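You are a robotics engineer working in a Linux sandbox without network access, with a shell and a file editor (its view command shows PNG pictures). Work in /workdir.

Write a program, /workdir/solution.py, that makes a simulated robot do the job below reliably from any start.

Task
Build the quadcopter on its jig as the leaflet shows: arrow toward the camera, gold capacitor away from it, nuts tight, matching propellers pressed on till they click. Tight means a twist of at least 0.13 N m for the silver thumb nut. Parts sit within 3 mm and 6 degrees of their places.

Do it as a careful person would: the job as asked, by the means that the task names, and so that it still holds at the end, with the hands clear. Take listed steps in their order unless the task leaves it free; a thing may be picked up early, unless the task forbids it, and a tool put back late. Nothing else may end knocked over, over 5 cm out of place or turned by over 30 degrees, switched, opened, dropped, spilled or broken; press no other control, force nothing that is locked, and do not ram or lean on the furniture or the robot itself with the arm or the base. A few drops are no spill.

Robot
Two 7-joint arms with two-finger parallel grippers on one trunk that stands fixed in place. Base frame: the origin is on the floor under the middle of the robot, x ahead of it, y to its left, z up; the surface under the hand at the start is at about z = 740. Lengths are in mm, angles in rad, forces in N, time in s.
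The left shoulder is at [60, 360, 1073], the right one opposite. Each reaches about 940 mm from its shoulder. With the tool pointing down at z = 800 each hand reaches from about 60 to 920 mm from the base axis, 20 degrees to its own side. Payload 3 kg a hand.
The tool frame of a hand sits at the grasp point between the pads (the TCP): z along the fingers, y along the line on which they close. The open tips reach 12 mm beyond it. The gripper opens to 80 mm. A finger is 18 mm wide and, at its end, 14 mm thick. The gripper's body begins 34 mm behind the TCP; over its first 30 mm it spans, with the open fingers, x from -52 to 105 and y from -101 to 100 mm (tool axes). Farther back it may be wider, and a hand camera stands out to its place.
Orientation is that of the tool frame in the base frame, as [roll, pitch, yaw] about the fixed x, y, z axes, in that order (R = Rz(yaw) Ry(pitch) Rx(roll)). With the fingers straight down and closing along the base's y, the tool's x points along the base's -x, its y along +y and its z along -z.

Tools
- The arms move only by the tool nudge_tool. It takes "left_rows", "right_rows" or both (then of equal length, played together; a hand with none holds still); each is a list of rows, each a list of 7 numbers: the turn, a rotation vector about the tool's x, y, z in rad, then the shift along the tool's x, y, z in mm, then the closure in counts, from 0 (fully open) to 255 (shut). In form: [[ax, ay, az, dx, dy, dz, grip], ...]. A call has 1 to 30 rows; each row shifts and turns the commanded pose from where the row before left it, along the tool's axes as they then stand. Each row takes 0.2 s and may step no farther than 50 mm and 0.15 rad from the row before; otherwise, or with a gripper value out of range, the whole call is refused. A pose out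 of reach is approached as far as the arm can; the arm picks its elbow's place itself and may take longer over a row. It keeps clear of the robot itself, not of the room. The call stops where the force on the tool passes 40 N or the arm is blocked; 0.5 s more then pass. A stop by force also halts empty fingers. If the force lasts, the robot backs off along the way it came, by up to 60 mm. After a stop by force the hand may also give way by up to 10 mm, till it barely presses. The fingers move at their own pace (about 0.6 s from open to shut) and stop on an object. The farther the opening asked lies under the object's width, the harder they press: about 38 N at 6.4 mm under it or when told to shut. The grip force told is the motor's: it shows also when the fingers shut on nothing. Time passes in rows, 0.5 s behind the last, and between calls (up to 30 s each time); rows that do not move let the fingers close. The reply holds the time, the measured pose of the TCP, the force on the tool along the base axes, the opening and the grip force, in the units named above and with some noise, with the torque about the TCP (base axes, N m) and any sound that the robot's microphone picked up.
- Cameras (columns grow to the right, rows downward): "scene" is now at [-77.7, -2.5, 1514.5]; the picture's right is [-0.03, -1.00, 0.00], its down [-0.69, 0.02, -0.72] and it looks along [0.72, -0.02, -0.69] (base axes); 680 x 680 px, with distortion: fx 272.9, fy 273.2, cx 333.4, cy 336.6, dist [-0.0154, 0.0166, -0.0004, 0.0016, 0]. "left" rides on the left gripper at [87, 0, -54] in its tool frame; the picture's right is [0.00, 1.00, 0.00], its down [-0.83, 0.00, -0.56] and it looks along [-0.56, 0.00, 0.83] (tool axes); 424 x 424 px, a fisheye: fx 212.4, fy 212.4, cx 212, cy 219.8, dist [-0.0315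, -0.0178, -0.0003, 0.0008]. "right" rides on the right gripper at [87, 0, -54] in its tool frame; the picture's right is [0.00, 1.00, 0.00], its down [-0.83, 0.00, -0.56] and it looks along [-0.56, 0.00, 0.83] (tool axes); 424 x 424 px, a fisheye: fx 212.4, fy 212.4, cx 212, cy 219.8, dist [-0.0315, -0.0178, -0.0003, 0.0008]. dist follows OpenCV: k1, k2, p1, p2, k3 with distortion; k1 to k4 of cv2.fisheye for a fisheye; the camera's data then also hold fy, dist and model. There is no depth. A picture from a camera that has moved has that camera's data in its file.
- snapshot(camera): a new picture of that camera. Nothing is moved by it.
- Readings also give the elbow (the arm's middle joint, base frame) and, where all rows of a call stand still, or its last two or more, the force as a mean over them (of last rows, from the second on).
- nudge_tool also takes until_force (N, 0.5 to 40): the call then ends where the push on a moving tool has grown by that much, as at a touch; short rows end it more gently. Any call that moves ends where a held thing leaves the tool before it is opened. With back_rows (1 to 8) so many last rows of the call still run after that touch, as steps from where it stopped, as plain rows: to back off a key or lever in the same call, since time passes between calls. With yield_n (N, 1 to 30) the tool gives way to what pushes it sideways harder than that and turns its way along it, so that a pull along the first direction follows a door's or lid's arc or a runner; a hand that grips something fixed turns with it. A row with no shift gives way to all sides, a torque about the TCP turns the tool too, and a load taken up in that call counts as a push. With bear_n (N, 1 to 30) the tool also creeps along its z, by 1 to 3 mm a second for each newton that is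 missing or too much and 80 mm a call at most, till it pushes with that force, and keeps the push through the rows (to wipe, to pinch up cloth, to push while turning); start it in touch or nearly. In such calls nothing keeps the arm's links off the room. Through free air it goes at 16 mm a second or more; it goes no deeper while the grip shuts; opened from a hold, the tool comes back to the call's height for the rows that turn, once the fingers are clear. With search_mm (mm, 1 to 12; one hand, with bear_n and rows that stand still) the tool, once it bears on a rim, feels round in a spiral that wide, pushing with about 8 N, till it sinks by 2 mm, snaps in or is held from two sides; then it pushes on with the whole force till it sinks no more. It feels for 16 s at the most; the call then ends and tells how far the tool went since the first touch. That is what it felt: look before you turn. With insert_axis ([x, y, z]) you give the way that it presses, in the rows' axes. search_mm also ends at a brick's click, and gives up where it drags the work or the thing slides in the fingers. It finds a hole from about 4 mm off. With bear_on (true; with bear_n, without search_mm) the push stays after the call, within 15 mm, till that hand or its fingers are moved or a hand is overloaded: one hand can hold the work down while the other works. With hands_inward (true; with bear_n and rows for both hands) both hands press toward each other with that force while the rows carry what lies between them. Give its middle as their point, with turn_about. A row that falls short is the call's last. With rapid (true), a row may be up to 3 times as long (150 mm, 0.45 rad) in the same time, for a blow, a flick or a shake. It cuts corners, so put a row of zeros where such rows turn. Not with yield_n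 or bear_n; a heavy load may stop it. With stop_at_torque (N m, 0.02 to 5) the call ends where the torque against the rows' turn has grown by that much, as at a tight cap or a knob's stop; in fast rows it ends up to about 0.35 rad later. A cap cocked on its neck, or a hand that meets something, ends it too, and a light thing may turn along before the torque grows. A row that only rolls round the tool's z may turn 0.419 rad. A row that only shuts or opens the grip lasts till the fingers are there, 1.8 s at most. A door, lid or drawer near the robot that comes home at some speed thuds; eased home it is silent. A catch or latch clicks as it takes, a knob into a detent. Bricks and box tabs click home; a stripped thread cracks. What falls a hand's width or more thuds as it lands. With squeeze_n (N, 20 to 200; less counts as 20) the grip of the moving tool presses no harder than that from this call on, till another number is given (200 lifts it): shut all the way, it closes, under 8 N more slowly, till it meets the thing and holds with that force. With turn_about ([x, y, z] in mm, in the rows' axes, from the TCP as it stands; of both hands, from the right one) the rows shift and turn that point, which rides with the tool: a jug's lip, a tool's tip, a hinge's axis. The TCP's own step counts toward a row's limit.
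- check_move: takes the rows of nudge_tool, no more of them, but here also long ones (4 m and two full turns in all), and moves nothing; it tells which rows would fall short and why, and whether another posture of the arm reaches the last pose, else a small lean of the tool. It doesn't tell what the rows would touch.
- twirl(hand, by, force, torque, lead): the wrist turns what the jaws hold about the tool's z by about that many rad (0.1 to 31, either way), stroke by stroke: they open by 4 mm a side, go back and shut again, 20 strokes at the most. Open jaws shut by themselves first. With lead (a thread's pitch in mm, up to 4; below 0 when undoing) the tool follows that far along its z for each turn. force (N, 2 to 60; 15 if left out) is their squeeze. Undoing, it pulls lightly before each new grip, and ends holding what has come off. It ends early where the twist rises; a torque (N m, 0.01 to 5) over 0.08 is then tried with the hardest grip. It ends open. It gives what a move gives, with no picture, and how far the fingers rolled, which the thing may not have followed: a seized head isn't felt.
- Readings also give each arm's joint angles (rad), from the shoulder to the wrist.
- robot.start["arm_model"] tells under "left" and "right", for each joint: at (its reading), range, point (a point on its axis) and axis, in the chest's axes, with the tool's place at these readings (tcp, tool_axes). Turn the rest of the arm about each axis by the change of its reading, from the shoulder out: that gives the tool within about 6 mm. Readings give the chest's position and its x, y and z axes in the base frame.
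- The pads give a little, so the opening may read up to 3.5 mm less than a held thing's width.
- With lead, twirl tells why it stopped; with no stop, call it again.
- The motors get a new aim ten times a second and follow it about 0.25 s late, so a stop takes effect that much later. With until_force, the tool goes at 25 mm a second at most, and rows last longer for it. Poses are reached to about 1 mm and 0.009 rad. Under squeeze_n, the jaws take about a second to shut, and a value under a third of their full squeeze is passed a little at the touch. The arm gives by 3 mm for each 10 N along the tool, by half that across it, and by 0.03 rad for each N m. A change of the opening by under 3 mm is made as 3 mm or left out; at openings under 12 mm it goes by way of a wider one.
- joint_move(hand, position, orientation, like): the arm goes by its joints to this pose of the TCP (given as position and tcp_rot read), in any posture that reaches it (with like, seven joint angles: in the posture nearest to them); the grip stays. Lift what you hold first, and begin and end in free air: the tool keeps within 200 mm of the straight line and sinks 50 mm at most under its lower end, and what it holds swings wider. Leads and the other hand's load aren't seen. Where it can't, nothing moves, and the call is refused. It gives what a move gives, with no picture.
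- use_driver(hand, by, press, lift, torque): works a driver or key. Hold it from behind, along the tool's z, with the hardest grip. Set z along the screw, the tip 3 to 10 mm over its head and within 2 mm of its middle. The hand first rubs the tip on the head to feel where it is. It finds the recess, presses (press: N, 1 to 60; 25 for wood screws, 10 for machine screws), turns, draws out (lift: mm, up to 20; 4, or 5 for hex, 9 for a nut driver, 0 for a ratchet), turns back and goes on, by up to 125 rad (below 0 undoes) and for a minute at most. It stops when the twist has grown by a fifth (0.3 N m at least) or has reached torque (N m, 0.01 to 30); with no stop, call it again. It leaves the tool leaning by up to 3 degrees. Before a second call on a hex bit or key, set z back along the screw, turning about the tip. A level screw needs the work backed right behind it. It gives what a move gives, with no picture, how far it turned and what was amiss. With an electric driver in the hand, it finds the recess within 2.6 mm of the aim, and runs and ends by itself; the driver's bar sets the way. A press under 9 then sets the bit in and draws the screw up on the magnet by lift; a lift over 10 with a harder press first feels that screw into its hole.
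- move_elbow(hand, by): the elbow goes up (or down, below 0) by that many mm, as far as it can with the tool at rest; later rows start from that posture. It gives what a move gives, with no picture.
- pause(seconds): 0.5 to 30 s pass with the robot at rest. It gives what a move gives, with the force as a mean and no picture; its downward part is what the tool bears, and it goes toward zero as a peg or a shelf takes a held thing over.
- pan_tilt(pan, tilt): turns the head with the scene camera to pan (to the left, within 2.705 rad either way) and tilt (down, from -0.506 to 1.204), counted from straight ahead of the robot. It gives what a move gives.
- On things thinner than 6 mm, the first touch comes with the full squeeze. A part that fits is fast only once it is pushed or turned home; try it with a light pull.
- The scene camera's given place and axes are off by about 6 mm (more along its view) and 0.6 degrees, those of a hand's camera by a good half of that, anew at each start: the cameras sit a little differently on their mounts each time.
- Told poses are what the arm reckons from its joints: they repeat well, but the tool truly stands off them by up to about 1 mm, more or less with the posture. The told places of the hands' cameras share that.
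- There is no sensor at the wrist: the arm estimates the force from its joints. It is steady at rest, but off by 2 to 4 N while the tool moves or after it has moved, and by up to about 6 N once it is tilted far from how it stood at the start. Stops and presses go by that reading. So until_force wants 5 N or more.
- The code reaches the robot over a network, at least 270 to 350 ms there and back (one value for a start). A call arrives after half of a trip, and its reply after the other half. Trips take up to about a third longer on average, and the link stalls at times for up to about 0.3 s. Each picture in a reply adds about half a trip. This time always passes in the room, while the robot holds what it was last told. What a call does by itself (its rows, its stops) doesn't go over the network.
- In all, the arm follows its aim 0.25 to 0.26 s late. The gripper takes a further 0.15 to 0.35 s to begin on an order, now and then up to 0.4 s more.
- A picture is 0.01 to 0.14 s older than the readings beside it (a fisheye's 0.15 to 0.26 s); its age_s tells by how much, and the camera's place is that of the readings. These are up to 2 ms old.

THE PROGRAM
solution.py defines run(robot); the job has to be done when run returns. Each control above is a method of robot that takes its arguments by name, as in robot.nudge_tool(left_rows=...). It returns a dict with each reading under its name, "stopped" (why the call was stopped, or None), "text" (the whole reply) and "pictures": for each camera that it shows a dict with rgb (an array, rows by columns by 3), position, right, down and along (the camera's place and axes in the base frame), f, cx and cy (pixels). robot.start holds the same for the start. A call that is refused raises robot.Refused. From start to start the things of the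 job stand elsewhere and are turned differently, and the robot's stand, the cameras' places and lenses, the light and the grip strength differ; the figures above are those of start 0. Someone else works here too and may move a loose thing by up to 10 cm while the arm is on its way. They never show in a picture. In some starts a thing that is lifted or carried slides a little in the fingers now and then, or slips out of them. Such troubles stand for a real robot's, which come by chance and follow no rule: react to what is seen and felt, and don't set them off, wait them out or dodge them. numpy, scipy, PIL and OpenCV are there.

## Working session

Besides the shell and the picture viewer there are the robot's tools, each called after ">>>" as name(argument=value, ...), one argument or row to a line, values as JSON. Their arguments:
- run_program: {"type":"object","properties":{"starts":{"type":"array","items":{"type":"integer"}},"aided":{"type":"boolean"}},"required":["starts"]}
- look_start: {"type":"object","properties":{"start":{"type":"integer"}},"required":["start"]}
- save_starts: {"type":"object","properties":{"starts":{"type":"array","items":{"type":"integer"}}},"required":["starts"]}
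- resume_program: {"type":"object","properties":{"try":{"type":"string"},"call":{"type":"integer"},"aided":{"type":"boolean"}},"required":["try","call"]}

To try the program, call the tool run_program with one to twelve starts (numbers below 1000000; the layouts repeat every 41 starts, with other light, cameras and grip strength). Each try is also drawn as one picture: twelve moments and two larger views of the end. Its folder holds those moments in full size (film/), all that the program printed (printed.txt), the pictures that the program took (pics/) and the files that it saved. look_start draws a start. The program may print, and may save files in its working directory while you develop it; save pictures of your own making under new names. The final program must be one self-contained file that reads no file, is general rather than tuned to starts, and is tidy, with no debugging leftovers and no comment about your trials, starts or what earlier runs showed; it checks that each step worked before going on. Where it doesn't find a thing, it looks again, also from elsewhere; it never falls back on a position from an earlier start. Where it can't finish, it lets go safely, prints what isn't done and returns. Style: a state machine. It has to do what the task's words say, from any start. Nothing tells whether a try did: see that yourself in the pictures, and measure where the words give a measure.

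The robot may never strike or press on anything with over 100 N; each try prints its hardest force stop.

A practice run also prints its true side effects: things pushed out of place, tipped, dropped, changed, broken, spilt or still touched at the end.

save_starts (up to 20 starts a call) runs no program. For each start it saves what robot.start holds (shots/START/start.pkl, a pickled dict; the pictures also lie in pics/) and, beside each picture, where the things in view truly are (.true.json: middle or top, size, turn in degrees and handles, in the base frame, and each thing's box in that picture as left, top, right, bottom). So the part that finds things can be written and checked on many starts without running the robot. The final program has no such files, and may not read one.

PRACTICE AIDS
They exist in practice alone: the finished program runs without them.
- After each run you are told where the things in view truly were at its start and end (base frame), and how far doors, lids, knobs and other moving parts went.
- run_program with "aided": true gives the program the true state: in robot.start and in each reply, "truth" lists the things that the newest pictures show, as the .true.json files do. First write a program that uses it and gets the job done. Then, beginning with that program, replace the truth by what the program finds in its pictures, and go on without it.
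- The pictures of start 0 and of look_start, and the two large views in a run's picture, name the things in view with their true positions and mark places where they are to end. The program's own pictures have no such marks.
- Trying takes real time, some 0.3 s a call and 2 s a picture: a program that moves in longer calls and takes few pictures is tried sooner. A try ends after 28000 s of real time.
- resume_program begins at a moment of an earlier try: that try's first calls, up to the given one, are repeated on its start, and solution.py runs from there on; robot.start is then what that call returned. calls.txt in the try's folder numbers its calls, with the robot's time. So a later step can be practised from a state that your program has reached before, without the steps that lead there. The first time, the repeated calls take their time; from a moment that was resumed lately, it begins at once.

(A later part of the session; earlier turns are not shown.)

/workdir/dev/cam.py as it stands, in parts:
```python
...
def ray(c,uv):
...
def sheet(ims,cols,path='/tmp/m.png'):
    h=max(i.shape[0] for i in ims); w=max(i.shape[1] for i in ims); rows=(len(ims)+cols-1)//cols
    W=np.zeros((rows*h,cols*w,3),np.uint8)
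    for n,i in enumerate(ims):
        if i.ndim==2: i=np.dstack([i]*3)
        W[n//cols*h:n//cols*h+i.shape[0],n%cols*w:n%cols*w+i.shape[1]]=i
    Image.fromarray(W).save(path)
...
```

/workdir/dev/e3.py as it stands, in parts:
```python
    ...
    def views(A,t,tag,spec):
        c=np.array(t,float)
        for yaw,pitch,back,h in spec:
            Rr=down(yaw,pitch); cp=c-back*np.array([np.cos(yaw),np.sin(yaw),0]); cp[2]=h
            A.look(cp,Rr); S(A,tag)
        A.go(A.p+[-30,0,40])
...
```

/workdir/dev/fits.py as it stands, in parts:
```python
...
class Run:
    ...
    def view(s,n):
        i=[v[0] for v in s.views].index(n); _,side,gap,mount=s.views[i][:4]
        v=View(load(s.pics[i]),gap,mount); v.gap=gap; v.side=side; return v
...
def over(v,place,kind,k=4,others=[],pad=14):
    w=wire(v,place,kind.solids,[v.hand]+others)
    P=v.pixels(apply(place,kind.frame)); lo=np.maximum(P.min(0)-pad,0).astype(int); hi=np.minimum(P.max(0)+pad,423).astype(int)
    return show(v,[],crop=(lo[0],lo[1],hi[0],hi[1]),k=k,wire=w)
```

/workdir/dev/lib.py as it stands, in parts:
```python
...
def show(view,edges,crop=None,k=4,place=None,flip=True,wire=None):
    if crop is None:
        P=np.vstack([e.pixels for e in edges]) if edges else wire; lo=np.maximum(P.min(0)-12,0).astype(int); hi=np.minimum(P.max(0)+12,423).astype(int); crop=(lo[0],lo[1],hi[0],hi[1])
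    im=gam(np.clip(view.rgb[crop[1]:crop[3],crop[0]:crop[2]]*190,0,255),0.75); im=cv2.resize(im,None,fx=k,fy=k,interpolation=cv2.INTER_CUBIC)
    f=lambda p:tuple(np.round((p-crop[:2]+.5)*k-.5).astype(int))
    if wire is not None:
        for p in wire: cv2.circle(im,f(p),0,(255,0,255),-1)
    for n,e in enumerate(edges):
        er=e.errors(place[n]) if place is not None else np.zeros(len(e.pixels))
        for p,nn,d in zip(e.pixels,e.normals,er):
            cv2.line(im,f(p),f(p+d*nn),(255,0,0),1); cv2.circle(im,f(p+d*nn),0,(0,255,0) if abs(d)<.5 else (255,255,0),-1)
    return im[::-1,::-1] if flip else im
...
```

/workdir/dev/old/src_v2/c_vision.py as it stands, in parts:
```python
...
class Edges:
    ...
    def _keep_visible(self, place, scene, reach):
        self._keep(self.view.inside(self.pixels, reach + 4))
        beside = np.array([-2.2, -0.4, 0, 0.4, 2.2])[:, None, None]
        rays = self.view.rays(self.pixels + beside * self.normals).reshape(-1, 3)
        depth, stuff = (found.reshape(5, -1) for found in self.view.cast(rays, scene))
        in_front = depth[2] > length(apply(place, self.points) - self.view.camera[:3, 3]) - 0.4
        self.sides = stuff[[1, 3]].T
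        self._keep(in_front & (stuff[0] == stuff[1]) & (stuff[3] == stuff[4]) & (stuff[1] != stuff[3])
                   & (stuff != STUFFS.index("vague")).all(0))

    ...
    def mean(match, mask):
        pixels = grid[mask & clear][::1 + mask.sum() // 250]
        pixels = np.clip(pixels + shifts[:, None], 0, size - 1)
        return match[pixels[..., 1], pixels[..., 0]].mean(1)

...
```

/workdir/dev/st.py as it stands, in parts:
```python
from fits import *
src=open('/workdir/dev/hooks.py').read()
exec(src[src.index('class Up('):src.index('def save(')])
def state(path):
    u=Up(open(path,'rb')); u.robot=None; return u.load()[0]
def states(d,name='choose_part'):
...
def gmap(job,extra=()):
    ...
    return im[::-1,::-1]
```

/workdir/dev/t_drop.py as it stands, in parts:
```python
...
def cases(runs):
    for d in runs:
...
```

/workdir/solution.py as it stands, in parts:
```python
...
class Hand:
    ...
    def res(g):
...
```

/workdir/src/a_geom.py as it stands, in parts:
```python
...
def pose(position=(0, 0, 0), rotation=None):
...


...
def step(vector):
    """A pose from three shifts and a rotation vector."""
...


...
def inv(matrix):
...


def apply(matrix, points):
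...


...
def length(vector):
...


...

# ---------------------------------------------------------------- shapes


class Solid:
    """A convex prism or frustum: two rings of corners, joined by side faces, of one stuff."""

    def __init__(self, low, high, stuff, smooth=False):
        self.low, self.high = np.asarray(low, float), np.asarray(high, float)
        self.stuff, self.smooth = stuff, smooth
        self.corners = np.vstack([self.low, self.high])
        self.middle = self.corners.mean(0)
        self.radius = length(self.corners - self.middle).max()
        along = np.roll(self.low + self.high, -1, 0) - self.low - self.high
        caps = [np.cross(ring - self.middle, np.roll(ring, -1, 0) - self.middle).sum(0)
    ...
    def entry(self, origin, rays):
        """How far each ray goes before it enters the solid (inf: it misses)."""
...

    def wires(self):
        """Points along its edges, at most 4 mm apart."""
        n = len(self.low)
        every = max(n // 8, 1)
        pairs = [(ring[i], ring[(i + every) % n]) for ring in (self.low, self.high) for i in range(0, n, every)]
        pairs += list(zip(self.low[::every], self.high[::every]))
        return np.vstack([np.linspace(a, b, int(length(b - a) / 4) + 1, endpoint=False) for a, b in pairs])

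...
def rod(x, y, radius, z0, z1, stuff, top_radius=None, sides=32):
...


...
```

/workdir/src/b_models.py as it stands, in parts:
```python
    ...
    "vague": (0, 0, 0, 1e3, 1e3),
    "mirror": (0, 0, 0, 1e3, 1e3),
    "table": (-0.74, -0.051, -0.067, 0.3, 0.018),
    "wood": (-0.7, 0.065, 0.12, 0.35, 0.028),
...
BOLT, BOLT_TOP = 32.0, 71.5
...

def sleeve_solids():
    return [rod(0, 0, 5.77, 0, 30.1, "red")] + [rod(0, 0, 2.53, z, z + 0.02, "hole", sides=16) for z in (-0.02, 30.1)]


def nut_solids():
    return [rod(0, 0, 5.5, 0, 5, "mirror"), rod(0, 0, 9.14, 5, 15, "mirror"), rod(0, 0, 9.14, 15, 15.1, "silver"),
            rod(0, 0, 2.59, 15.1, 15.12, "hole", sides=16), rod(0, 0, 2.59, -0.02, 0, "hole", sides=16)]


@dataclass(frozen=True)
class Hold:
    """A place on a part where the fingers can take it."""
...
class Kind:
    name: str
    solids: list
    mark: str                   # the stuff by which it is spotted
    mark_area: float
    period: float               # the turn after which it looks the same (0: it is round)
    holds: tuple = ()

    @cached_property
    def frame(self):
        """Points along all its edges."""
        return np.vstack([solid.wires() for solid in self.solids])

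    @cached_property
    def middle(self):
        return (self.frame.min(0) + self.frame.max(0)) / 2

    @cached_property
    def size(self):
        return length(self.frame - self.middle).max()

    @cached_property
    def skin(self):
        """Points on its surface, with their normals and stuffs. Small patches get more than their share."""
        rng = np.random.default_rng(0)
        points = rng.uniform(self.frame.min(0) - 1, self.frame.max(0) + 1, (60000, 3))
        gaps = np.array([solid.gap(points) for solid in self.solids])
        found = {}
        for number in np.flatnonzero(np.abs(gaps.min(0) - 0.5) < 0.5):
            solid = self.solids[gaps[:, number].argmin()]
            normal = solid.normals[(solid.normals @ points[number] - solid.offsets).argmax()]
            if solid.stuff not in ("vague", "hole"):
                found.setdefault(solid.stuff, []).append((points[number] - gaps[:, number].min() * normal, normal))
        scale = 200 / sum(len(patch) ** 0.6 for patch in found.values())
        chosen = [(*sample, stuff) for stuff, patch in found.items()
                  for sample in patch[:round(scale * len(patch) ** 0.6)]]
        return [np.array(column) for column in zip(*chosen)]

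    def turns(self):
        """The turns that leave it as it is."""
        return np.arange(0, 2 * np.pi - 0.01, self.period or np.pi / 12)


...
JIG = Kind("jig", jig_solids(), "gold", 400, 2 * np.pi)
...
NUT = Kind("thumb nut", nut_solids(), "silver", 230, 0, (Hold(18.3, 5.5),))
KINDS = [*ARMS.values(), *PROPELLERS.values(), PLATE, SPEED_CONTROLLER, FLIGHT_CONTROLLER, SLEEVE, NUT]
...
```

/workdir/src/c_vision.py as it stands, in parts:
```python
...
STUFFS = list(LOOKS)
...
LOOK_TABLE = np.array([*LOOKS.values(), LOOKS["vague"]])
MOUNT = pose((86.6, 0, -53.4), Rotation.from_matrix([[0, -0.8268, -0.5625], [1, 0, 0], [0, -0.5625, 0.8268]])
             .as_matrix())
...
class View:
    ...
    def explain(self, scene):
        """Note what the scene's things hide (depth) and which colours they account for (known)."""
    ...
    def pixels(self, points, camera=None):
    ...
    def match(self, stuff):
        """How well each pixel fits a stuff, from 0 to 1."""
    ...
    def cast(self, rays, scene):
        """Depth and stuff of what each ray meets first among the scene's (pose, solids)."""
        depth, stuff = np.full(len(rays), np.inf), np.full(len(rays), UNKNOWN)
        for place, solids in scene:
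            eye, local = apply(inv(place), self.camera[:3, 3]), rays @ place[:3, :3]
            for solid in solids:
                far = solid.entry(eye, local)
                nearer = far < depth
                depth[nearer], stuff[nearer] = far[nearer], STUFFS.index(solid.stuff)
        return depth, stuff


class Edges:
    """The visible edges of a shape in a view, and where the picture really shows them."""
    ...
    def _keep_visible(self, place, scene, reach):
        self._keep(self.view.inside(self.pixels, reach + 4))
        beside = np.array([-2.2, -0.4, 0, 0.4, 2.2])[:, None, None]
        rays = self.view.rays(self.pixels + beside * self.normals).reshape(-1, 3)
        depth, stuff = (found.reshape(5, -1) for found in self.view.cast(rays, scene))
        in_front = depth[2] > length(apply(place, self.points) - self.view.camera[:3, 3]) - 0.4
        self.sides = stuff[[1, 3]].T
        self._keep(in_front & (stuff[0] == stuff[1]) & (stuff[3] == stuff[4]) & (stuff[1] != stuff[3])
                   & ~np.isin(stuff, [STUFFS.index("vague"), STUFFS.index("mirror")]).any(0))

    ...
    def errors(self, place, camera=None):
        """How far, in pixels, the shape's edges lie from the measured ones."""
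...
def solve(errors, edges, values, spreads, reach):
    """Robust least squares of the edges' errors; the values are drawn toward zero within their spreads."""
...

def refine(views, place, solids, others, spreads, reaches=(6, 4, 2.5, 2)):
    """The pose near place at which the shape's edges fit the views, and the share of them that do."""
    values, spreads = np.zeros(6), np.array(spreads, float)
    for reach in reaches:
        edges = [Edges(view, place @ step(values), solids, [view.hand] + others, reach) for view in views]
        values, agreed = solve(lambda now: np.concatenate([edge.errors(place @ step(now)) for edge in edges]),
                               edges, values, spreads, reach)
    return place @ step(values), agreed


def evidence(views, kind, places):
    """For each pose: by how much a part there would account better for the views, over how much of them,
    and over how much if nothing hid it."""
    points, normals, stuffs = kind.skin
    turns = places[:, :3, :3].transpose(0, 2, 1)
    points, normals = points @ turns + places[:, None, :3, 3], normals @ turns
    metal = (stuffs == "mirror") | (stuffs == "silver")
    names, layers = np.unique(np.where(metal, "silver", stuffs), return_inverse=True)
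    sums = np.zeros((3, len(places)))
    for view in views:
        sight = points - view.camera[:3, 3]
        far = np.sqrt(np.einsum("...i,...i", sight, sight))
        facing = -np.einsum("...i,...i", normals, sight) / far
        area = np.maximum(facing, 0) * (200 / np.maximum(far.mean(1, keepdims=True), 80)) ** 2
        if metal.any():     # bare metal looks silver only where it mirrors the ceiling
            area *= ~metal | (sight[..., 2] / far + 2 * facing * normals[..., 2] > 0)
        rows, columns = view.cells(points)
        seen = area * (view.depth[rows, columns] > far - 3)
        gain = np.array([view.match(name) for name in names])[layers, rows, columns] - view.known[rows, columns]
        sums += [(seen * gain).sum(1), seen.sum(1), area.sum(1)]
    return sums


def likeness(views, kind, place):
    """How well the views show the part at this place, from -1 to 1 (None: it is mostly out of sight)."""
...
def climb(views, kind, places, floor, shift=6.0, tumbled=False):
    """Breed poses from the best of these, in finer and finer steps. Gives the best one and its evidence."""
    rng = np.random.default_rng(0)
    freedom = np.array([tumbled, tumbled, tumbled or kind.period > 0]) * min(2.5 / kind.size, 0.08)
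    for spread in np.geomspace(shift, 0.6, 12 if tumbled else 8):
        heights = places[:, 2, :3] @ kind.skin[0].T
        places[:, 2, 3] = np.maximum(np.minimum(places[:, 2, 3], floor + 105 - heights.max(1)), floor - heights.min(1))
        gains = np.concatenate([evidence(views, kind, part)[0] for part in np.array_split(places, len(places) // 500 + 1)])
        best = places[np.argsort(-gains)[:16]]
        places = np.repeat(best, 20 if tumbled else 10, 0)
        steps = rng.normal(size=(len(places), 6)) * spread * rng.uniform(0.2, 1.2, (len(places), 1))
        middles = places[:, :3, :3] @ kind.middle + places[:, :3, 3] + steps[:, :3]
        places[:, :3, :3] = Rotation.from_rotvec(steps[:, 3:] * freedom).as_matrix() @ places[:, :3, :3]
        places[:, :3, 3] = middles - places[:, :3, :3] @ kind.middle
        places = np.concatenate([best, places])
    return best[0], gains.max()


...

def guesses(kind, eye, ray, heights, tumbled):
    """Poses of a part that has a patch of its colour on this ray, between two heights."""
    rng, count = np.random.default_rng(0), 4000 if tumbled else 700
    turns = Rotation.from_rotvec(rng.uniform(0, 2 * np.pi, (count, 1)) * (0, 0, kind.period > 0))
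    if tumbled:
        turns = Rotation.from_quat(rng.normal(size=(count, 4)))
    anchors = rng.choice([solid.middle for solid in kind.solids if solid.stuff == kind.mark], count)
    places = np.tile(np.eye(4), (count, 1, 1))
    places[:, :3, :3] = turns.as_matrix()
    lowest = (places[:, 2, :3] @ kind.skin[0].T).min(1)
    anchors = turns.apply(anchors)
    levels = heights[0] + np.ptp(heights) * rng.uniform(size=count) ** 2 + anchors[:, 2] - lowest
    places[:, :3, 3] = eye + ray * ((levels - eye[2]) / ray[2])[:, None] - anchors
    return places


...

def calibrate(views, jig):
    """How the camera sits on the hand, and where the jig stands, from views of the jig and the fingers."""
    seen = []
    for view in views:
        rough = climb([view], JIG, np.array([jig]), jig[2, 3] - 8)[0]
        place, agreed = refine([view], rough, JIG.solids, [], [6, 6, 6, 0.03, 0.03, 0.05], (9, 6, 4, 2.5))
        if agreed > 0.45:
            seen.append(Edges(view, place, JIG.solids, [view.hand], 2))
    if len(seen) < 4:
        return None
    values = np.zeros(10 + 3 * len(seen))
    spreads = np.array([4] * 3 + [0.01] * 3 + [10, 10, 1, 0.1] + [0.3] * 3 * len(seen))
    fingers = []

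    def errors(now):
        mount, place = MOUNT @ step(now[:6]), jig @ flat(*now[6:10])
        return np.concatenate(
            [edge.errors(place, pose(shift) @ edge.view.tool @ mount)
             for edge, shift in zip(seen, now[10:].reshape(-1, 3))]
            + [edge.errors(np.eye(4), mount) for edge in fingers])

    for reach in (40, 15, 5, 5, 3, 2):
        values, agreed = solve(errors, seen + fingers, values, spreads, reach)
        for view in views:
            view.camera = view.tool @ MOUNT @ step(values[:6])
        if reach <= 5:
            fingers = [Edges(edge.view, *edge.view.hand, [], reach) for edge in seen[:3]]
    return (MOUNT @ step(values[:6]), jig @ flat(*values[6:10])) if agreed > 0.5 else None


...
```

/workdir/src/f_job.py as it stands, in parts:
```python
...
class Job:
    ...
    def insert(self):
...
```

View /tmp/m.png

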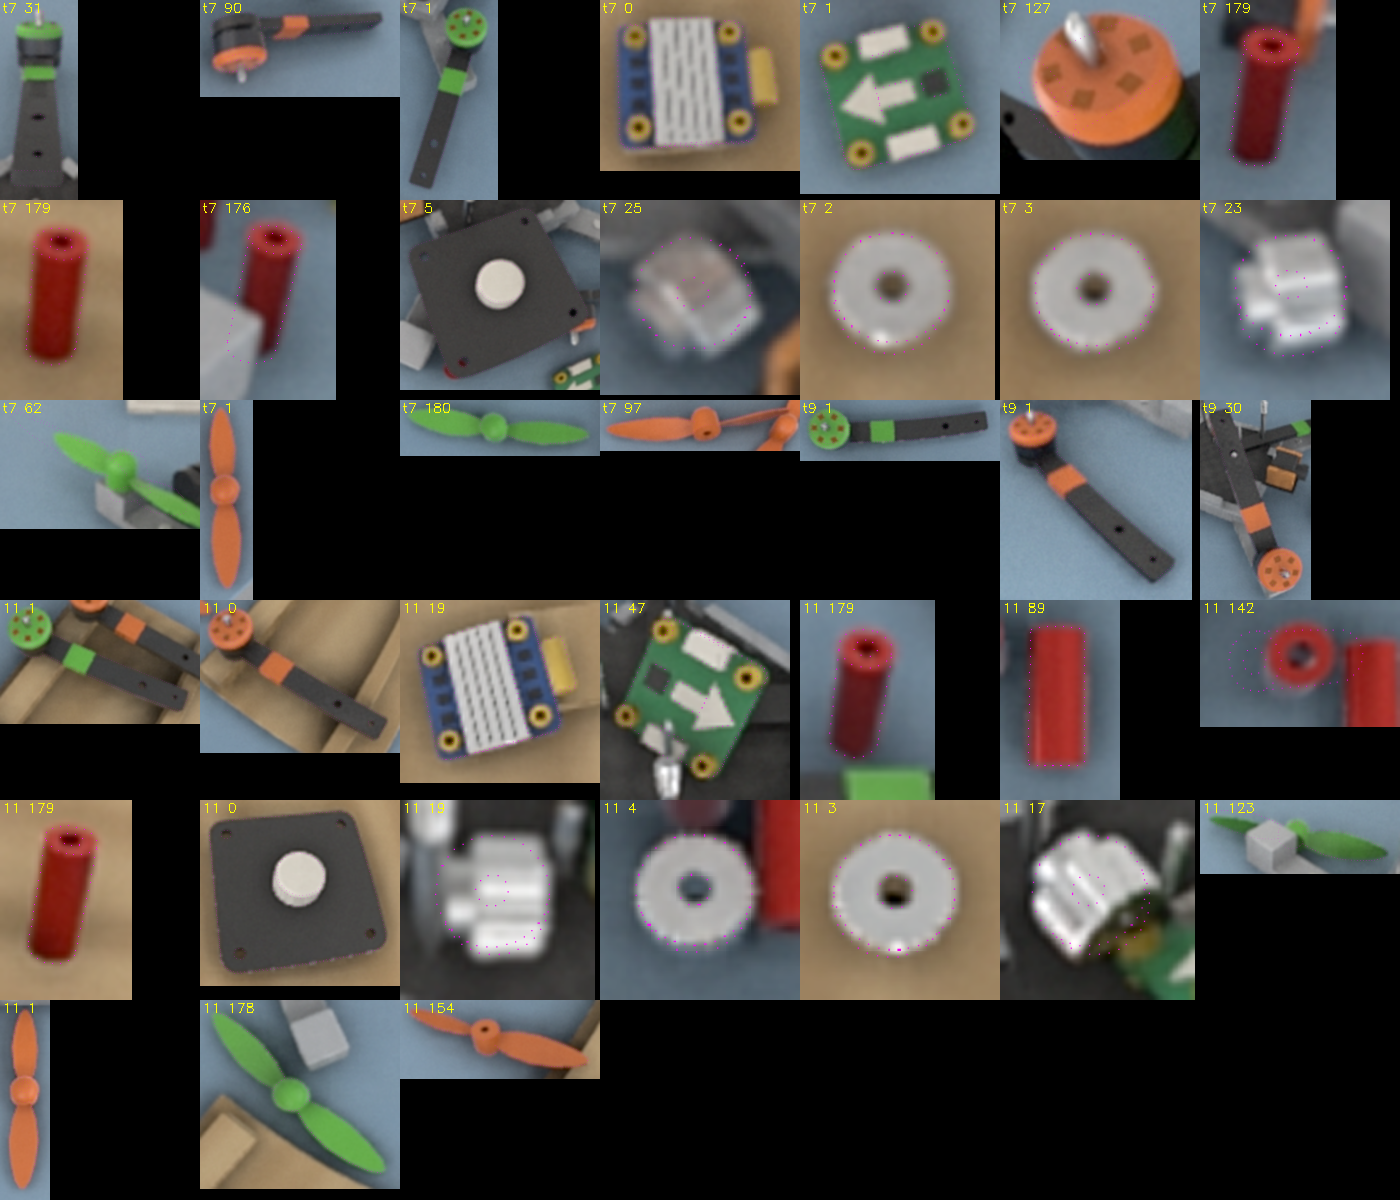

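```bash
cd /workdir; python3 - <<'P'
p='/workdir/src/c_vision.py'; s=open(p).read()
s=s.replace('''                depth[nearer], stuff[nearer] = far[nearer], STUFFS.index(solid.stuff)
''','''                depth[nearer], stuff[nearer] = far[nearer], STUFFS.index(solid.stuff)
                if solid.stuff == "silver":
                    upward = solid.normals_at(eye + local[nearer] * far[nearer, None]) @ place[2, :3]
                    stuff[np.flatnonzero(nearer)[upward < UPWARD]] = STUFFS.index("vague")
''')
s=s.replace('''& ~np.isin(stuff, [STUFFS.index("vague"), STUFFS.index("mirror")]).any(0))''','''& (stuff != STUFFS.index("vague")).all(0))''')
s=s.replace('''    metal = (stuffs == "mirror") | (stuffs == "silver")
    names, layers = np.unique(np.where(metal, "silver", stuffs), return_inverse=True)
''','''    names, layers = np.unique(stuffs, return_inverse=True)
    plain = (stuffs != "silver") | (normals[..., 2] > UPWARD)
''')
s=s.replace('''        area = np.maximum(facing, 0) * (200''','''        area = plain * np.maximum(facing, 0) * (200''')
s=s.replace('''        if metal.any():     # bare metal looks silver only where it mirrors the ceiling
            area *= ~metal | (sight[..., 2] / far + 2 * facing * normals[..., 2] > 0)
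''','')
s=s.replace('''MOUNT = pose''','''UPWARD = 0.25       # silver mirrors its surroundings, and shows its own colour only where it faces up this much
MOUNT = pose''',1)
open(p,'w').write(s)
p='/workdir/src/a_geom.py'; s=open(p).read()
s=s.replace('''    def wires(self):''','''    def normals_at(self, points):
        return self.normals[(points @ self.normals.T - self.offsets).argmax(-1)]

    def wires(self):''')
open(p,'w').write(s)
p='/workdir/src/b_models.py'; s=open(p).read()
s=s.replace('''    "mirror": (0, 0, 0, 1e3, 1e3),
''','')
a=s.index('def nut_solids'); b=s.index('@dataclass(frozen=True)\nclass Hold')
s=s[:a]+'''def nut_solids():
    return [rod(0, 0, 5.5, 0, 5, "silver"), rod(0, 0, 9.14, 5, 15.1, "silver")] + bore(2.59, 15.1)


'''+s[b:]
s=s.replace('''def sleeve_solids():
    return [rod(0, 0, 5.77, 0, 30.1, "red")] + [rod(0, 0, 2.53, z, z + 0.02, "hole", sides=16) for z in (-0.02, 30.1)]''','''def bore(radius, height):
    return [rod(0, 0, radius, z, z + 0.02, "hole", sides=16) for z in (-0.02, height)]


def sleeve_solids():
    return [rod(0, 0, 5.77, 0, 30.1, "red")] + bore(2.53, 30.1)''')
a=s.index('        rng = np.random.default_rng(0)\n        points = rng.uniform'); b=s.index('        scale = 200 /')
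s=s[:a]+'''        even = np.arange(60000)[:, None] * 1.2207440846 ** -np.arange(1.0, 4) % 1
        points = self.frame.min(0) - 1 + even * (np.ptp(self.frame, axis=0) + 2)
        gaps = np.array([solid.gap(points) for solid in self.solids]).T
        found = {}
        for point, gap in zip(points[np.abs(gaps.min(1) - 0.3) < 0.3], gaps[np.abs(gaps.min(1) - 0.3) < 0.3]):
            solid = self.solids[gap.argmin()]
            normal = solid.normals_at(point)
            if solid.stuff not in ("vague", "hole"):
                found.setdefault(solid.stuff, []).append((point - gap.min() * normal, normal))
'''+s[b:]
open(p,'w').write(s)
P
cd dev; export OMP_NUM_THREADS=1; python3 - <<'P'
from lib import *
for k in KINDS+[JIG]:
    t=time.time(); p,n,s=k.skin; print(k.name,len(p),dict(zip(*np.unique(s,return_counts=True))).values(),(n[:,2]>.9).sum(),(n[:,2]<-.9).sum(),round(time.time()-t,2))
P
(python3 t_drop.py ' ' 014_start7  > /tmp/a.txt 2>&1 &  python3 t_drop.py ' ' 014_start11 > /tmp/b.txt 2>&1; wait); cat /tmp/a.txt /tmp/b.txt | grep -v "arm\|contr\|plate"
```

```text
green motor arm 200 dict_values([np.int64(125), np.int64(57), np.int64(18)]) 46 50 0.11
orange motor arm 200 dict_values([np.int64(125), np.int64(57), np.int64(18)]) 46 50 0.09
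green propeller 200 dict_values([np.int64(200)]) 69 77 0.08
orange propeller 200 dict_values([np.int64(200)]) 70 78 0.08
top plate 200 dict_values([np.int64(161), np.int64(39)]) 78 79 0.09
speed controller 199 dict_values([np.int64(83), np.int64(62), np.int64(54)]) 63 69 0.12
flight controller 200 dict_values([np.int64(15), np.int64(92), np.int64(51), np.int64(42)]) 71 54 0.12
red sleeve 200 dict_values([np.int64(200)]) 14 14 0.07
thumb nut 200 dict_values([np.int64(200)]) 38 39 0.08
jig 198 dict_values([np.int64(12), np.int64(53), np.int64(6), np.int64(114), np.int64(13)]) 64 59 0.18
t7 left sleeve T 142 | g21 l0.48 a0.26 tilt0 e127 | g106 l0.52 a0.21 tilt60 e169 n2 1s
t7 ight sleeve T 0 | g84 l0.54 a0.67 tilt0 e1 | g90 l0.55 a0.66 tilt1 e1 n4 4s
t7 ight sleeve T 0 | g142 l0.81 a0.72 tilt0 e1 | g145 l0.83 a0.73 tilt1 e1 n1 1s
t7 left sleeve T 0 | g66 l0.49 a0.66 tilt0 e2 | g74 l0.50 a0.67 tilt2 e2 n4 4s
t7 ar left nut T 90 | g56 l0.41 a0.45 tilt0 e2 | g83 l0.44 a0.48 tilt118 e4 n11 12s
t7 r right nut T None | g108 l0.80 a0.99 tilt0 [ 655. -240.  755.] | g124 l0.64 a0.58 tilt123 [ 656. -240.  759.] n4 5s
t7 r right nut T None | g109 l0.80 a1.00 tilt0 [ 613. -351.  755.] | g127 l0.60 a0.54 tilt130 [ 615. -351.  760.] n4 5s
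t7 ar left nut T None | g71 l0.53 a0.33 tilt0 [653. -64. 747.] | g100 l0.49 a0.56 tilt135 [656. -63. 751.] n4 5s
t7 t propeller T 0 | g50 l0.85 a0.80 tilt0 e9 | g59 l0.72 a0.48 tilt45 e11 n1 1s
t7 t propeller T None | g243 l0.84 a0.99 tilt0 [582.   2. 749.] | g245 l0.84 a0.99 tilt1 [582.   2. 749.] n3 4s
t7 t propeller T 0 | g219 l0.92 a0.98 tilt0 e2 | g210 l0.92 a0.98 tilt1 e2 n1 1s
t7 t propeller T 96 | g60 l0.18 a0.12 tilt0 e19 | g140 l0.66 a0.91 tilt98 e0 n4 5s
11 left sleeve T 0 | g63 l0.46 a0.71 tilt0 e1 | g69 l0.51 a0.71 tilt1 e1 n1 1s
11 ight sleeve T 0 | g40 l0.25 a0.41 tilt0 e6 | g135 l0.76 a0.83 tilt89 e23 n1 1s
11 ight sleeve T 0 | g13 l0.10 a0.57 tilt0 e71 | g15 l0.10 a0.56 tilt2 e71 n1 1s
11 left sleeve T None | g125 l0.78 a0.82 tilt0 [ 679. -354.  762.] | g130 l0.80 a0.81 tilt0 [ 679. -354.  762.] n1 1s
11 ar left nut T 90 | g57 l0.42 a0.32 tilt0 e6 | g89 l0.41 a0.62 tilt138 e1 n7 8s
11 r right nut T None | g94 l0.77 a0.97 tilt0 [ 700. -115.  746.] | g115 l0.63 a0.54 tilt126 [ 702. -116.  750.] n8 9s
11 r right nut T None | g104 l0.81 a1.00 tilt0 [ 653. -220.  755.] | g120 l0.69 a0.71 tilt109 [ 654. -221.  757.] n10 11s
11 ar left nut T None | g68 l0.55 a0.33 tilt0 [720.  18. 770.] | g95 l0.49 a0.51 tilt131 [724.  18. 772.] n4 5s
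11 t propeller T 90 | g26 l0.72 a0.25 tilt0 e34 | g33 l0.60 a0.51 tilt47 e43 n1 1s
11 t propeller T 0 | g236 l0.82 a0.99 tilt0 e1 | g232 l0.82 a0.99 tilt1 e2 n1 2s
11 t propeller T 0 | g211 l0.92 a0.99 tilt0 e2 | g219 l0.93 a1.00 tilt0 e2 n2 3s
11 t propeller T 153 | g142 l0.56 a0.25 tilt0 e19 | g165 l0.80 a0.98 tilt154 e2 n1 2s
```

```bash
cd /workdir; python3 - <<'P'
p='/workdir/src/c_vision.py'; s=open(p).read()
s=s.replace('''        seen = area * (view.depth''','''        toward = np.einsum("nij,nj->ni", turns, -sight.mean(1))
        area *= kind.exposure[(toward @ WAYS.T).argmax(1)]
        seen = area * (view.depth''')
open(p,'w').write(s)
p='/workdir/src/b_models.py'; s=open(p).read()
s=s.replace('''    def turns(self):''','''    @cached_property
    def exposure(self):
        """Whether each point of the skin is clear of the part itself, looking from each of the ways."""
        return np.array([np.isinf([solid.entry(point + 0.3 * normal, WAYS) for solid in self.solids]).all(0)
                         | (WAYS @ normal < 0.1) for point, normal, _ in zip(*self.skin)]).T

    def turns(self):''')
open(p,'w').write(s)
p='/workdir/src/a_geom.py'; s=open(p).read()
s=s.replace('''# ---------------------------------------------------------------- shapes
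''','''# ---------------------------------------------------------------- shapes

# Directions, spread evenly over the sphere.
WAYS = Rotation.from_euler("yz", [(np.arcsin(up), 2.39996 * n) for n, up in enumerate(np.linspace(-1, 1, 400))]
                           ).apply((1, 0, 0))
''')
open(p,'w').write(s)
P
cd dev; export OMP_NUM_THREADS=1; 
(python3 t_drop.py ' ' 014_start7  > /tmp/a.txt 2>&1 &  python3 t_drop.py ' ' 014_start11 > /tmp/b.txt 2>&1; wait); cat /tmp/a.txt /tmp/b.txt | grep -v "arm\|contr\|plate\|sleeve"
```

```text
t7 ar left nut T 90 | g56 l0.41 a0.45 tilt0 e2 | g79 l0.45 a0.43 tilt115 e4 n11 14s
t7 r right nut T None | g108 l0.80 a0.99 tilt0 [ 655. -240.  755.] | g121 l0.67 a0.60 tilt111 [ 656. -242.  757.] n4 5s
t7 r right nut T None | g109 l0.80 a1.00 tilt0 [ 613. -351.  755.] | g121 l0.63 a0.50 tilt59 [ 613. -351.  758.] n3 4s
t7 ar left nut T None | g71 l0.53 a0.33 tilt0 [653. -64. 747.] | g96 l0.53 a0.55 tilt136 [657. -64. 749.] n4 6s
t7 t propeller T 0 | g50 l0.85 a0.80 tilt0 e9 | g59 l0.85 a0.84 tilt7 e10 n1 1s
t7 t propeller T None | g240 l0.84 a0.99 tilt0 [582.   2. 749.] | g242 l0.84 a0.99 tilt1 [582.   2. 749.] n3 4s
t7 t propeller T 0 | g212 l0.92 a0.98 tilt0 e2 | g181 l0.91 a0.94 tilt180 e9 n1 1s
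t7 t propeller T 96 | g57 l0.18 a0.20 tilt0 e20 | g135 l0.66 a0.90 tilt98 e0 n4 5s
11 ar left nut T 90 | g57 l0.42 a0.32 tilt0 e6 | g82 l0.37 a0.61 tilt139 e1 n7 9s
11 r right nut T None | g94 l0.77 a0.97 tilt0 [ 700. -115.  746.] | g110 l0.66 a0.57 tilt118 [ 701. -116.  751.] n8 10s
11 r right nut T None | g104 l0.81 a1.00 tilt0 [ 653. -220.  755.] | g114 l0.65 a0.56 tilt66 [ 653. -220.  758.] n9 11s
11 ar left nut T None | g68 l0.55 a0.33 tilt0 [720.  18. 770.] | g94 l0.48 a0.52 tilt46 [723.  17. 772.] n4 5s
11 t propeller T 90 | g26 l0.72 a0.27 tilt0 e34 | g35 l0.57 a0.60 tilt138 e9 n1 1s
11 t propeller T 0 | g230 l0.82 a0.99 tilt0 e1 | g232 l0.82 a0.99 tilt1 e2 n1 2s
11 t propeller T 0 | g216 l0.93 a1.00 tilt0 e2 | g219 l0.93 a1.00 tilt0 e2 n1 2s
11 t propeller T 153 | g138 l0.57 a0.25 tilt0 e19 | g162 l0.80 a0.99 tilt154 e2 n1 2s
```

```bash
cd /workdir/dev; export OMP_NUM_THREADS=1; cat > /tmp/t.py <<'P'
import sys; sys.path.insert(0,'/workdir/dev')
from t_drop import *
C={('014_start7','far left nut'):(681,37,749),('014_start7','near left nut'):(655,-64,749),('014_start11','far left nut'):(774,24,773),('014_start11','near left nut'):(723,17,771),('014_start11','far right nut'):(700,-115,748)}
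ims=[]; keep=[]
for d,r,name,at,ns,t,job in cases(['014_start7','014_start11']):
    if (d,name) not in C: continue
    c=np.array(C[d,name],float); views=[r.view(n) for n in ns]; scene=[(x.place,x.kind.solids) for x in [job.jig]+[s.part for s in job.steps if s.part]+job.loose]
    A=[];B=[]
    for v in views:
        v.explain(scene); p=v.pixels(c); h=int(212*20/length(c-v.camera[:3,3]))
        f=lambda im:cv2.resize(cv2.getRectSubPix(im.astype(np.float32),(2*h,2*h),tuple(map(float,p))),(180,180),interpolation=cv2.INTER_CUBIC)[::-1,::-1]
        A.append(gam(np.clip(f(v.rgb)*190,0,255),.75)); B.append(np.clip(f(v.match('silver')-v.known)*127+127,0,255).astype(np.uint8))
    while len(A)<4: A.append(A[0]*0); B.append(B[0]*0)
    ims+=A+B; keep.append((d,name,c,ns,scene))
sheet(ims,8)
P
python3 /tmp/t.py
```

```text
(no output)
```

View /tmp/m.png

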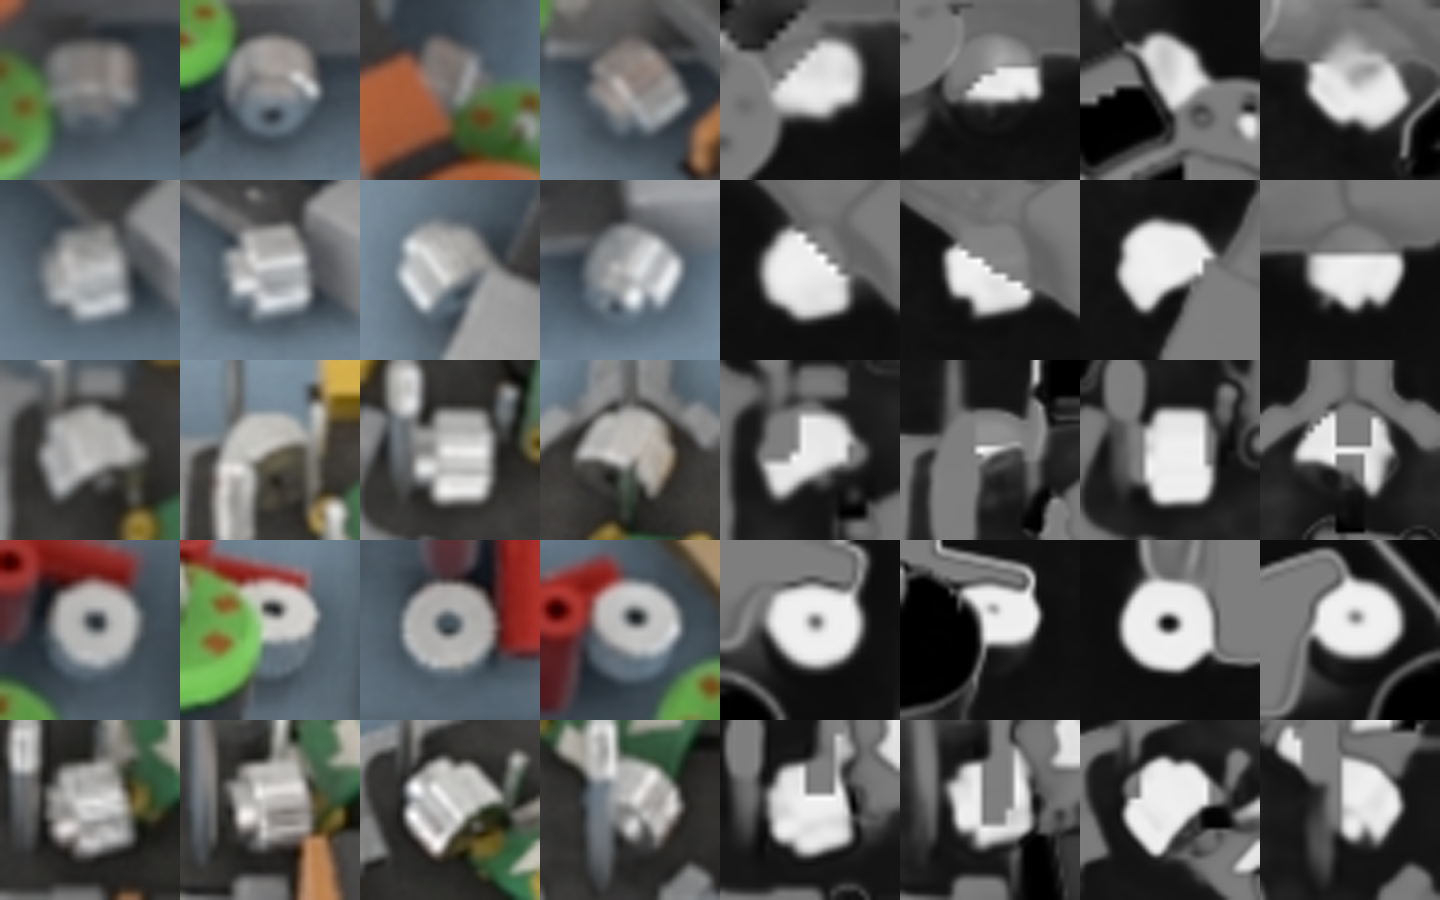

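```bash
cd /workdir; python3 - <<'P'
p='/workdir/src/c_vision.py'; s=open(p).read()
s=s.replace('''        toward = np.einsum("nij,nj->ni", turns, -sight.mean(1))
        area *= kind.exposure[(toward @ WAYS.T).argmax(1)]
''','')
a=s.index('def refine('); b=s.index('def evidence(')
s=s[:a]+'''def refine(views, place, solids, others, spreads, axes=None, reaches=(6, 4, 2.5, 2)):
    """The pose near place at which the shape's edges fit the views, and the share of them that do.
    The spreads tell how far it may shift along the axes (or else its own) and turn about them."""
    axes = place if axes is None else axes

    def moved(change):
        return axes @ step(change) @ inv(axes) @ place

    values, spreads = np.zeros(6), np.array(spreads, float)
    for reach in reaches:
        edges = [Edges(view, moved(values), solids, [view.hand] + others, reach) for view in views]
        values, agreed = solve(lambda now: np.concatenate([edge.errors(moved(now)) for edge in edges]),
                               edges, values, spreads, reach)
    return moved(values), agreed


'''+s[b:]
s=s.replace("[6, 6, 6, 0.03, 0.03, 0.05], (9, 6, 4, 2.5))","[6, 6, 6, 0.03, 0.03, 0.05], reaches=(9, 6, 4, 2.5))")
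s=s.replace("freedom = np.array([tumbled, tumbled, tumbled or kind.period > 0]) *","freedom = np.array([tumbled, tumbled, 1]) *")
a=s.index('def guesses('); b=s.index('def calibrate(')
s=s[:a]+'''def guesses(kind, eye, ray, table, tilt):
    """Poses at this tilt (None: at any) of a part that has a patch of its colour on this ray."""
    rng, count = np.random.default_rng(0), 4000 if tilt is None else 700
    angles = rng.uniform(0, 2 * np.pi, (count, 3))
    angles[:, 1] = np.arccos(rng.uniform(-1, 1, count)) if tilt is None else tilt
    turns = Rotation.from_euler("zyz", angles)
    anchors = turns.apply(rng.choice([solid.middle for solid in kind.solids if solid.stuff == kind.mark], count))
    places = np.tile(np.eye(4), (count, 1, 1))
    places[:, :3, :3] = turns.as_matrix()
    lowest = (places[:, 2, :3] @ kind.skin[0].T).min(1)
    levels = table + BOLT_TOP * rng.uniform(size=count) ** 2 + anchors[:, 2] - lowest
    places[:, :3, 3] = eye + ray * ((levels - eye[2]) / ray[2])[:, None] - anchors
    return places


def pinpoint(views, kind, places, others, table, tumbled=False):
    """The pose near these that fits the views best, and the share of its edges that agree."""
    place = climb(views, kind, places, table - 1, tumbled=tumbled)
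    tilt = 0.1 if tumbled else 1e-5
    return refine(views, place, kind.solids, others, [3, 3, 3, tilt, tilt, 0.1], pose(apply(place, kind.middle)))


'''+s[b:]
s=s.replace("    return best[0], gains.max()","    return best[0]").replace("Gives the best one and its evidence.","Gives the best one.").replace("jig[2, 3] - 8)[0]","jig[2, 3] - 8)")
open(p,'w').write(s)
p='/workdir/src/b_models.py'; s=open(p).read()
a=s.index('    @cached_property\n    def exposure'); b=s.index('    def turns(self)')
s=s[:a]+s[b:]
open(p,'w').write(s)
p='/workdir/src/a_geom.py'; s=open(p).read()
a=s.index('\n# Directions, spread'); b=s.index('\n\nclass Solid')
s=s[:a]+s[b:]
open(p,'w').write(s)
P
cd dev; export OMP_NUM_THREADS=1; cat > /tmp/t.py <<'P'
import sys; sys.path.insert(0,'/workdir/dev')
from t_drop import *
C={('014_start7','far left nut'):(681,37,749),('014_start7','near left nut'):(655,-64,749),('014_start11','far left nut'):(774,24,773),('014_start11','near left nut'):(723,17,771),('014_start11','far right nut'):(700,-115,748)}
ims=[]; k=NUT
for d,r,name,at,ns,t,job in cases(['014_start7','014_start11']):
    if (d,name) not in C: continue
    c=np.array(C[d,name],float); views=[r.view(n) for n in ns]; scene=[(x.place,x.kind.solids) for x in [job.jig]+[s.part for s in job.steps if s.part]+job.loose]
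    for v in views: v.explain(scene)
    eye=views[0].camera[:3,3]; ray=(c-eye)/length(c-eye); out=[]
    for tilt in (0,np.pi/2,np.pi):
        p,a=pinpoint(views,k,guesses(k,eye,ray,job.table,tilt),scene,job.table); out.append(f'g{evidence(views,k,p[None])[0,0]:.0f} l{likeness(views,k,p):.2f} a{a:.2f} {apply(p,k.middle)-c}')
        if tilt==np.pi/2: q=p
    print(d[-2:],' | '.join(out),t and t['yaw'],np.degrees(np.arctan2(q[1,2],q[0,2])).round())
    A=[cv2.resize(over(v,q,k,k=6,pad=6),(180,180)) for v in views]
    while len(A)<4: A.append(A[0]*0)
    ims+=A
sheet(ims,8)
P
python3 /tmp/t.py
```

```text
t7 g57 l0.42 a0.42 [ 1.05 -0.53 -1.55] | g61 l0.48 a0.59 [ 2.93 -0.98  0.49] | g54 l0.39 a0.46 [ 0.73 -0.65  2.28] 88.0 122.0
t7 g66 l0.50 a0.36 [-1.12  0.16 -2.24] | g85 l0.59 a0.46 [-0.6   0.42  0.74] | g64 l0.47 a0.40 [-0.94  0.6   0.96] None -110.0
11 g53 l0.38 a0.30 [-0.8   0.41 -3.79] | g69 l0.45 a0.91 [-0.08  0.41 -0.68] | g57 l0.40 a0.27 [-0.32  0.28 -0.24] 110.0 -155.0
11 g94 l0.80 a0.99 [-0.37 -0.08 -1.55] | g93 l0.68 a0.81 [-0.22 -0.7   2.04] | g95 l0.78 a0.69 [-0.46 -0.51  2.18] None 104.0
11 g67 l0.55 a0.31 [-0.49 -0.41 -0.84] | g85 l0.58 a0.48 [-0.9  -0.63  0.94] | g65 l0.52 a0.42 [-0.21  0.05  2.7 ] None 83.0
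```

View /tmp/m.png

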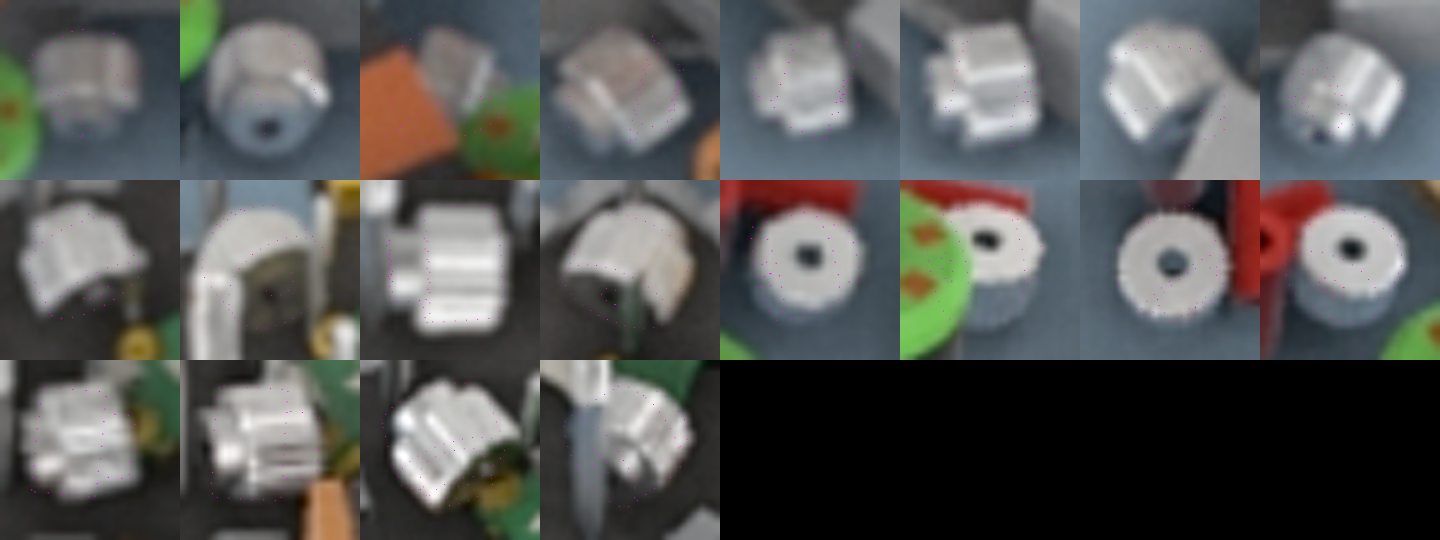

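```bash
cd /workdir; python3 - <<'P'
p='/workdir/src/c_vision.py'; s=open(p).read()
a=s.index('def guesses('); b=s.index('def pinpoint(')
s=s[:a]+'''def guesses(kind, eye, ray, table, attitude, sway):
    """Poses of a part that has a patch of its colour on this ray, with its axis within sway of the attitude's."""
    rng, count = np.random.default_rng(0), 700
    turns = (Rotation.from_rotvec(rng.normal(size=(count, 3)) * sway) * Rotation.from_rotvec(attitude)
             * Rotation.from_rotvec(rng.uniform(0, 2 * np.pi, (count, 1)) * (0, 0, 1)))
    anchors = turns.apply(rng.choice([solid.middle for solid in kind.solids if solid.stuff == kind.mark], count))
    places = np.tile(np.eye(4), (count, 1, 1))
    places[:, :3, :3] = turns.as_matrix()
    lowest = (places[:, 2, :3] @ kind.skin[0].T).min(1)
    levels = table + BOLT_TOP * rng.uniform(size=count) ** 2 + anchors[:, 2] - lowest
    places[:, :3, 3] = eye + ray * ((levels - eye[2]) / ray[2])[:, None] - anchors
    return places


'''+s[b:]
open(p,'w').write(s)
P
cd dev; sed -i 's/for p in wire: cv2.circle(im,f(p),0,(255,0,255),-1)/for p in wire: cv2.circle(im,f(p),1 if k>=6 else 0,(255,0,255),-1)/' lib.py; export OMP_NUM_THREADS=1; python3 - <<'P'
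s=open('/tmp/t.py').read()
a=s.index('    for tilt in'); b=s.index('    A=[cv2')
s=s[:a]+'''    res=[]
    for yaw in np.arange(8)*np.pi/4:
        p,a=pinpoint(views,k,guesses(k,eye,ray,job.table,np.array([-np.sin(yaw),np.cos(yaw),0])*np.pi/2,0),scene,job.table); res.append((a,p)); out.append(f'{np.degrees(np.arctan2(p[1,2],p[0,2])):.0f}:g{evidence(views,k,p[None])[0,0]:.0f} a{a*100:.0f}')
    q=max(res,key=lambda x:x[0])[1]; print(d[-2:],' | '.join(out))
'''+s[b:]
open('/tmp/t.py','w').write(s)
P
time python3 /tmp/t.py
```

```text
t7 -65:g67 a51 | 88:g66 a52 | 109:g75 a58 | 112:g73 a55 | 101:g77 a58 | -130:g60 a50 | -70:g65 a55 | -66:g66 a53
t7 43:g77 a59 | 64:g81 a62 | 77:g82 a61 | 78:g82 a62 | -127:g81 a54 | -79:g85 a96 | -78:g87 a95 | -79:g82 a95
11 44:g67 a67 | 56:g63 a68 | 54:g68 a73 | -152:g65 a84 | -156:g71 a91 | -156:g66 a90 | -151:g73 a80 | -57:g59 a68
11 9:g87 a58 | 115:g99 a77 | 115:g99 a79 | 120:g98 a78 | 128:g101 a75 | -104:g95 a64 | -94:g95 a60 | -71:g92 a70
11 -22:g71 a52 | 63:g82 a55 | 82:g85 a48 | 94:g77 a45 | -129:g82 a60 | -81:g86 a66 | -80:g84 a68 | -79:g84 a70
real	0m11.451s
user	0m11.255s
sys	0m0.208s
```

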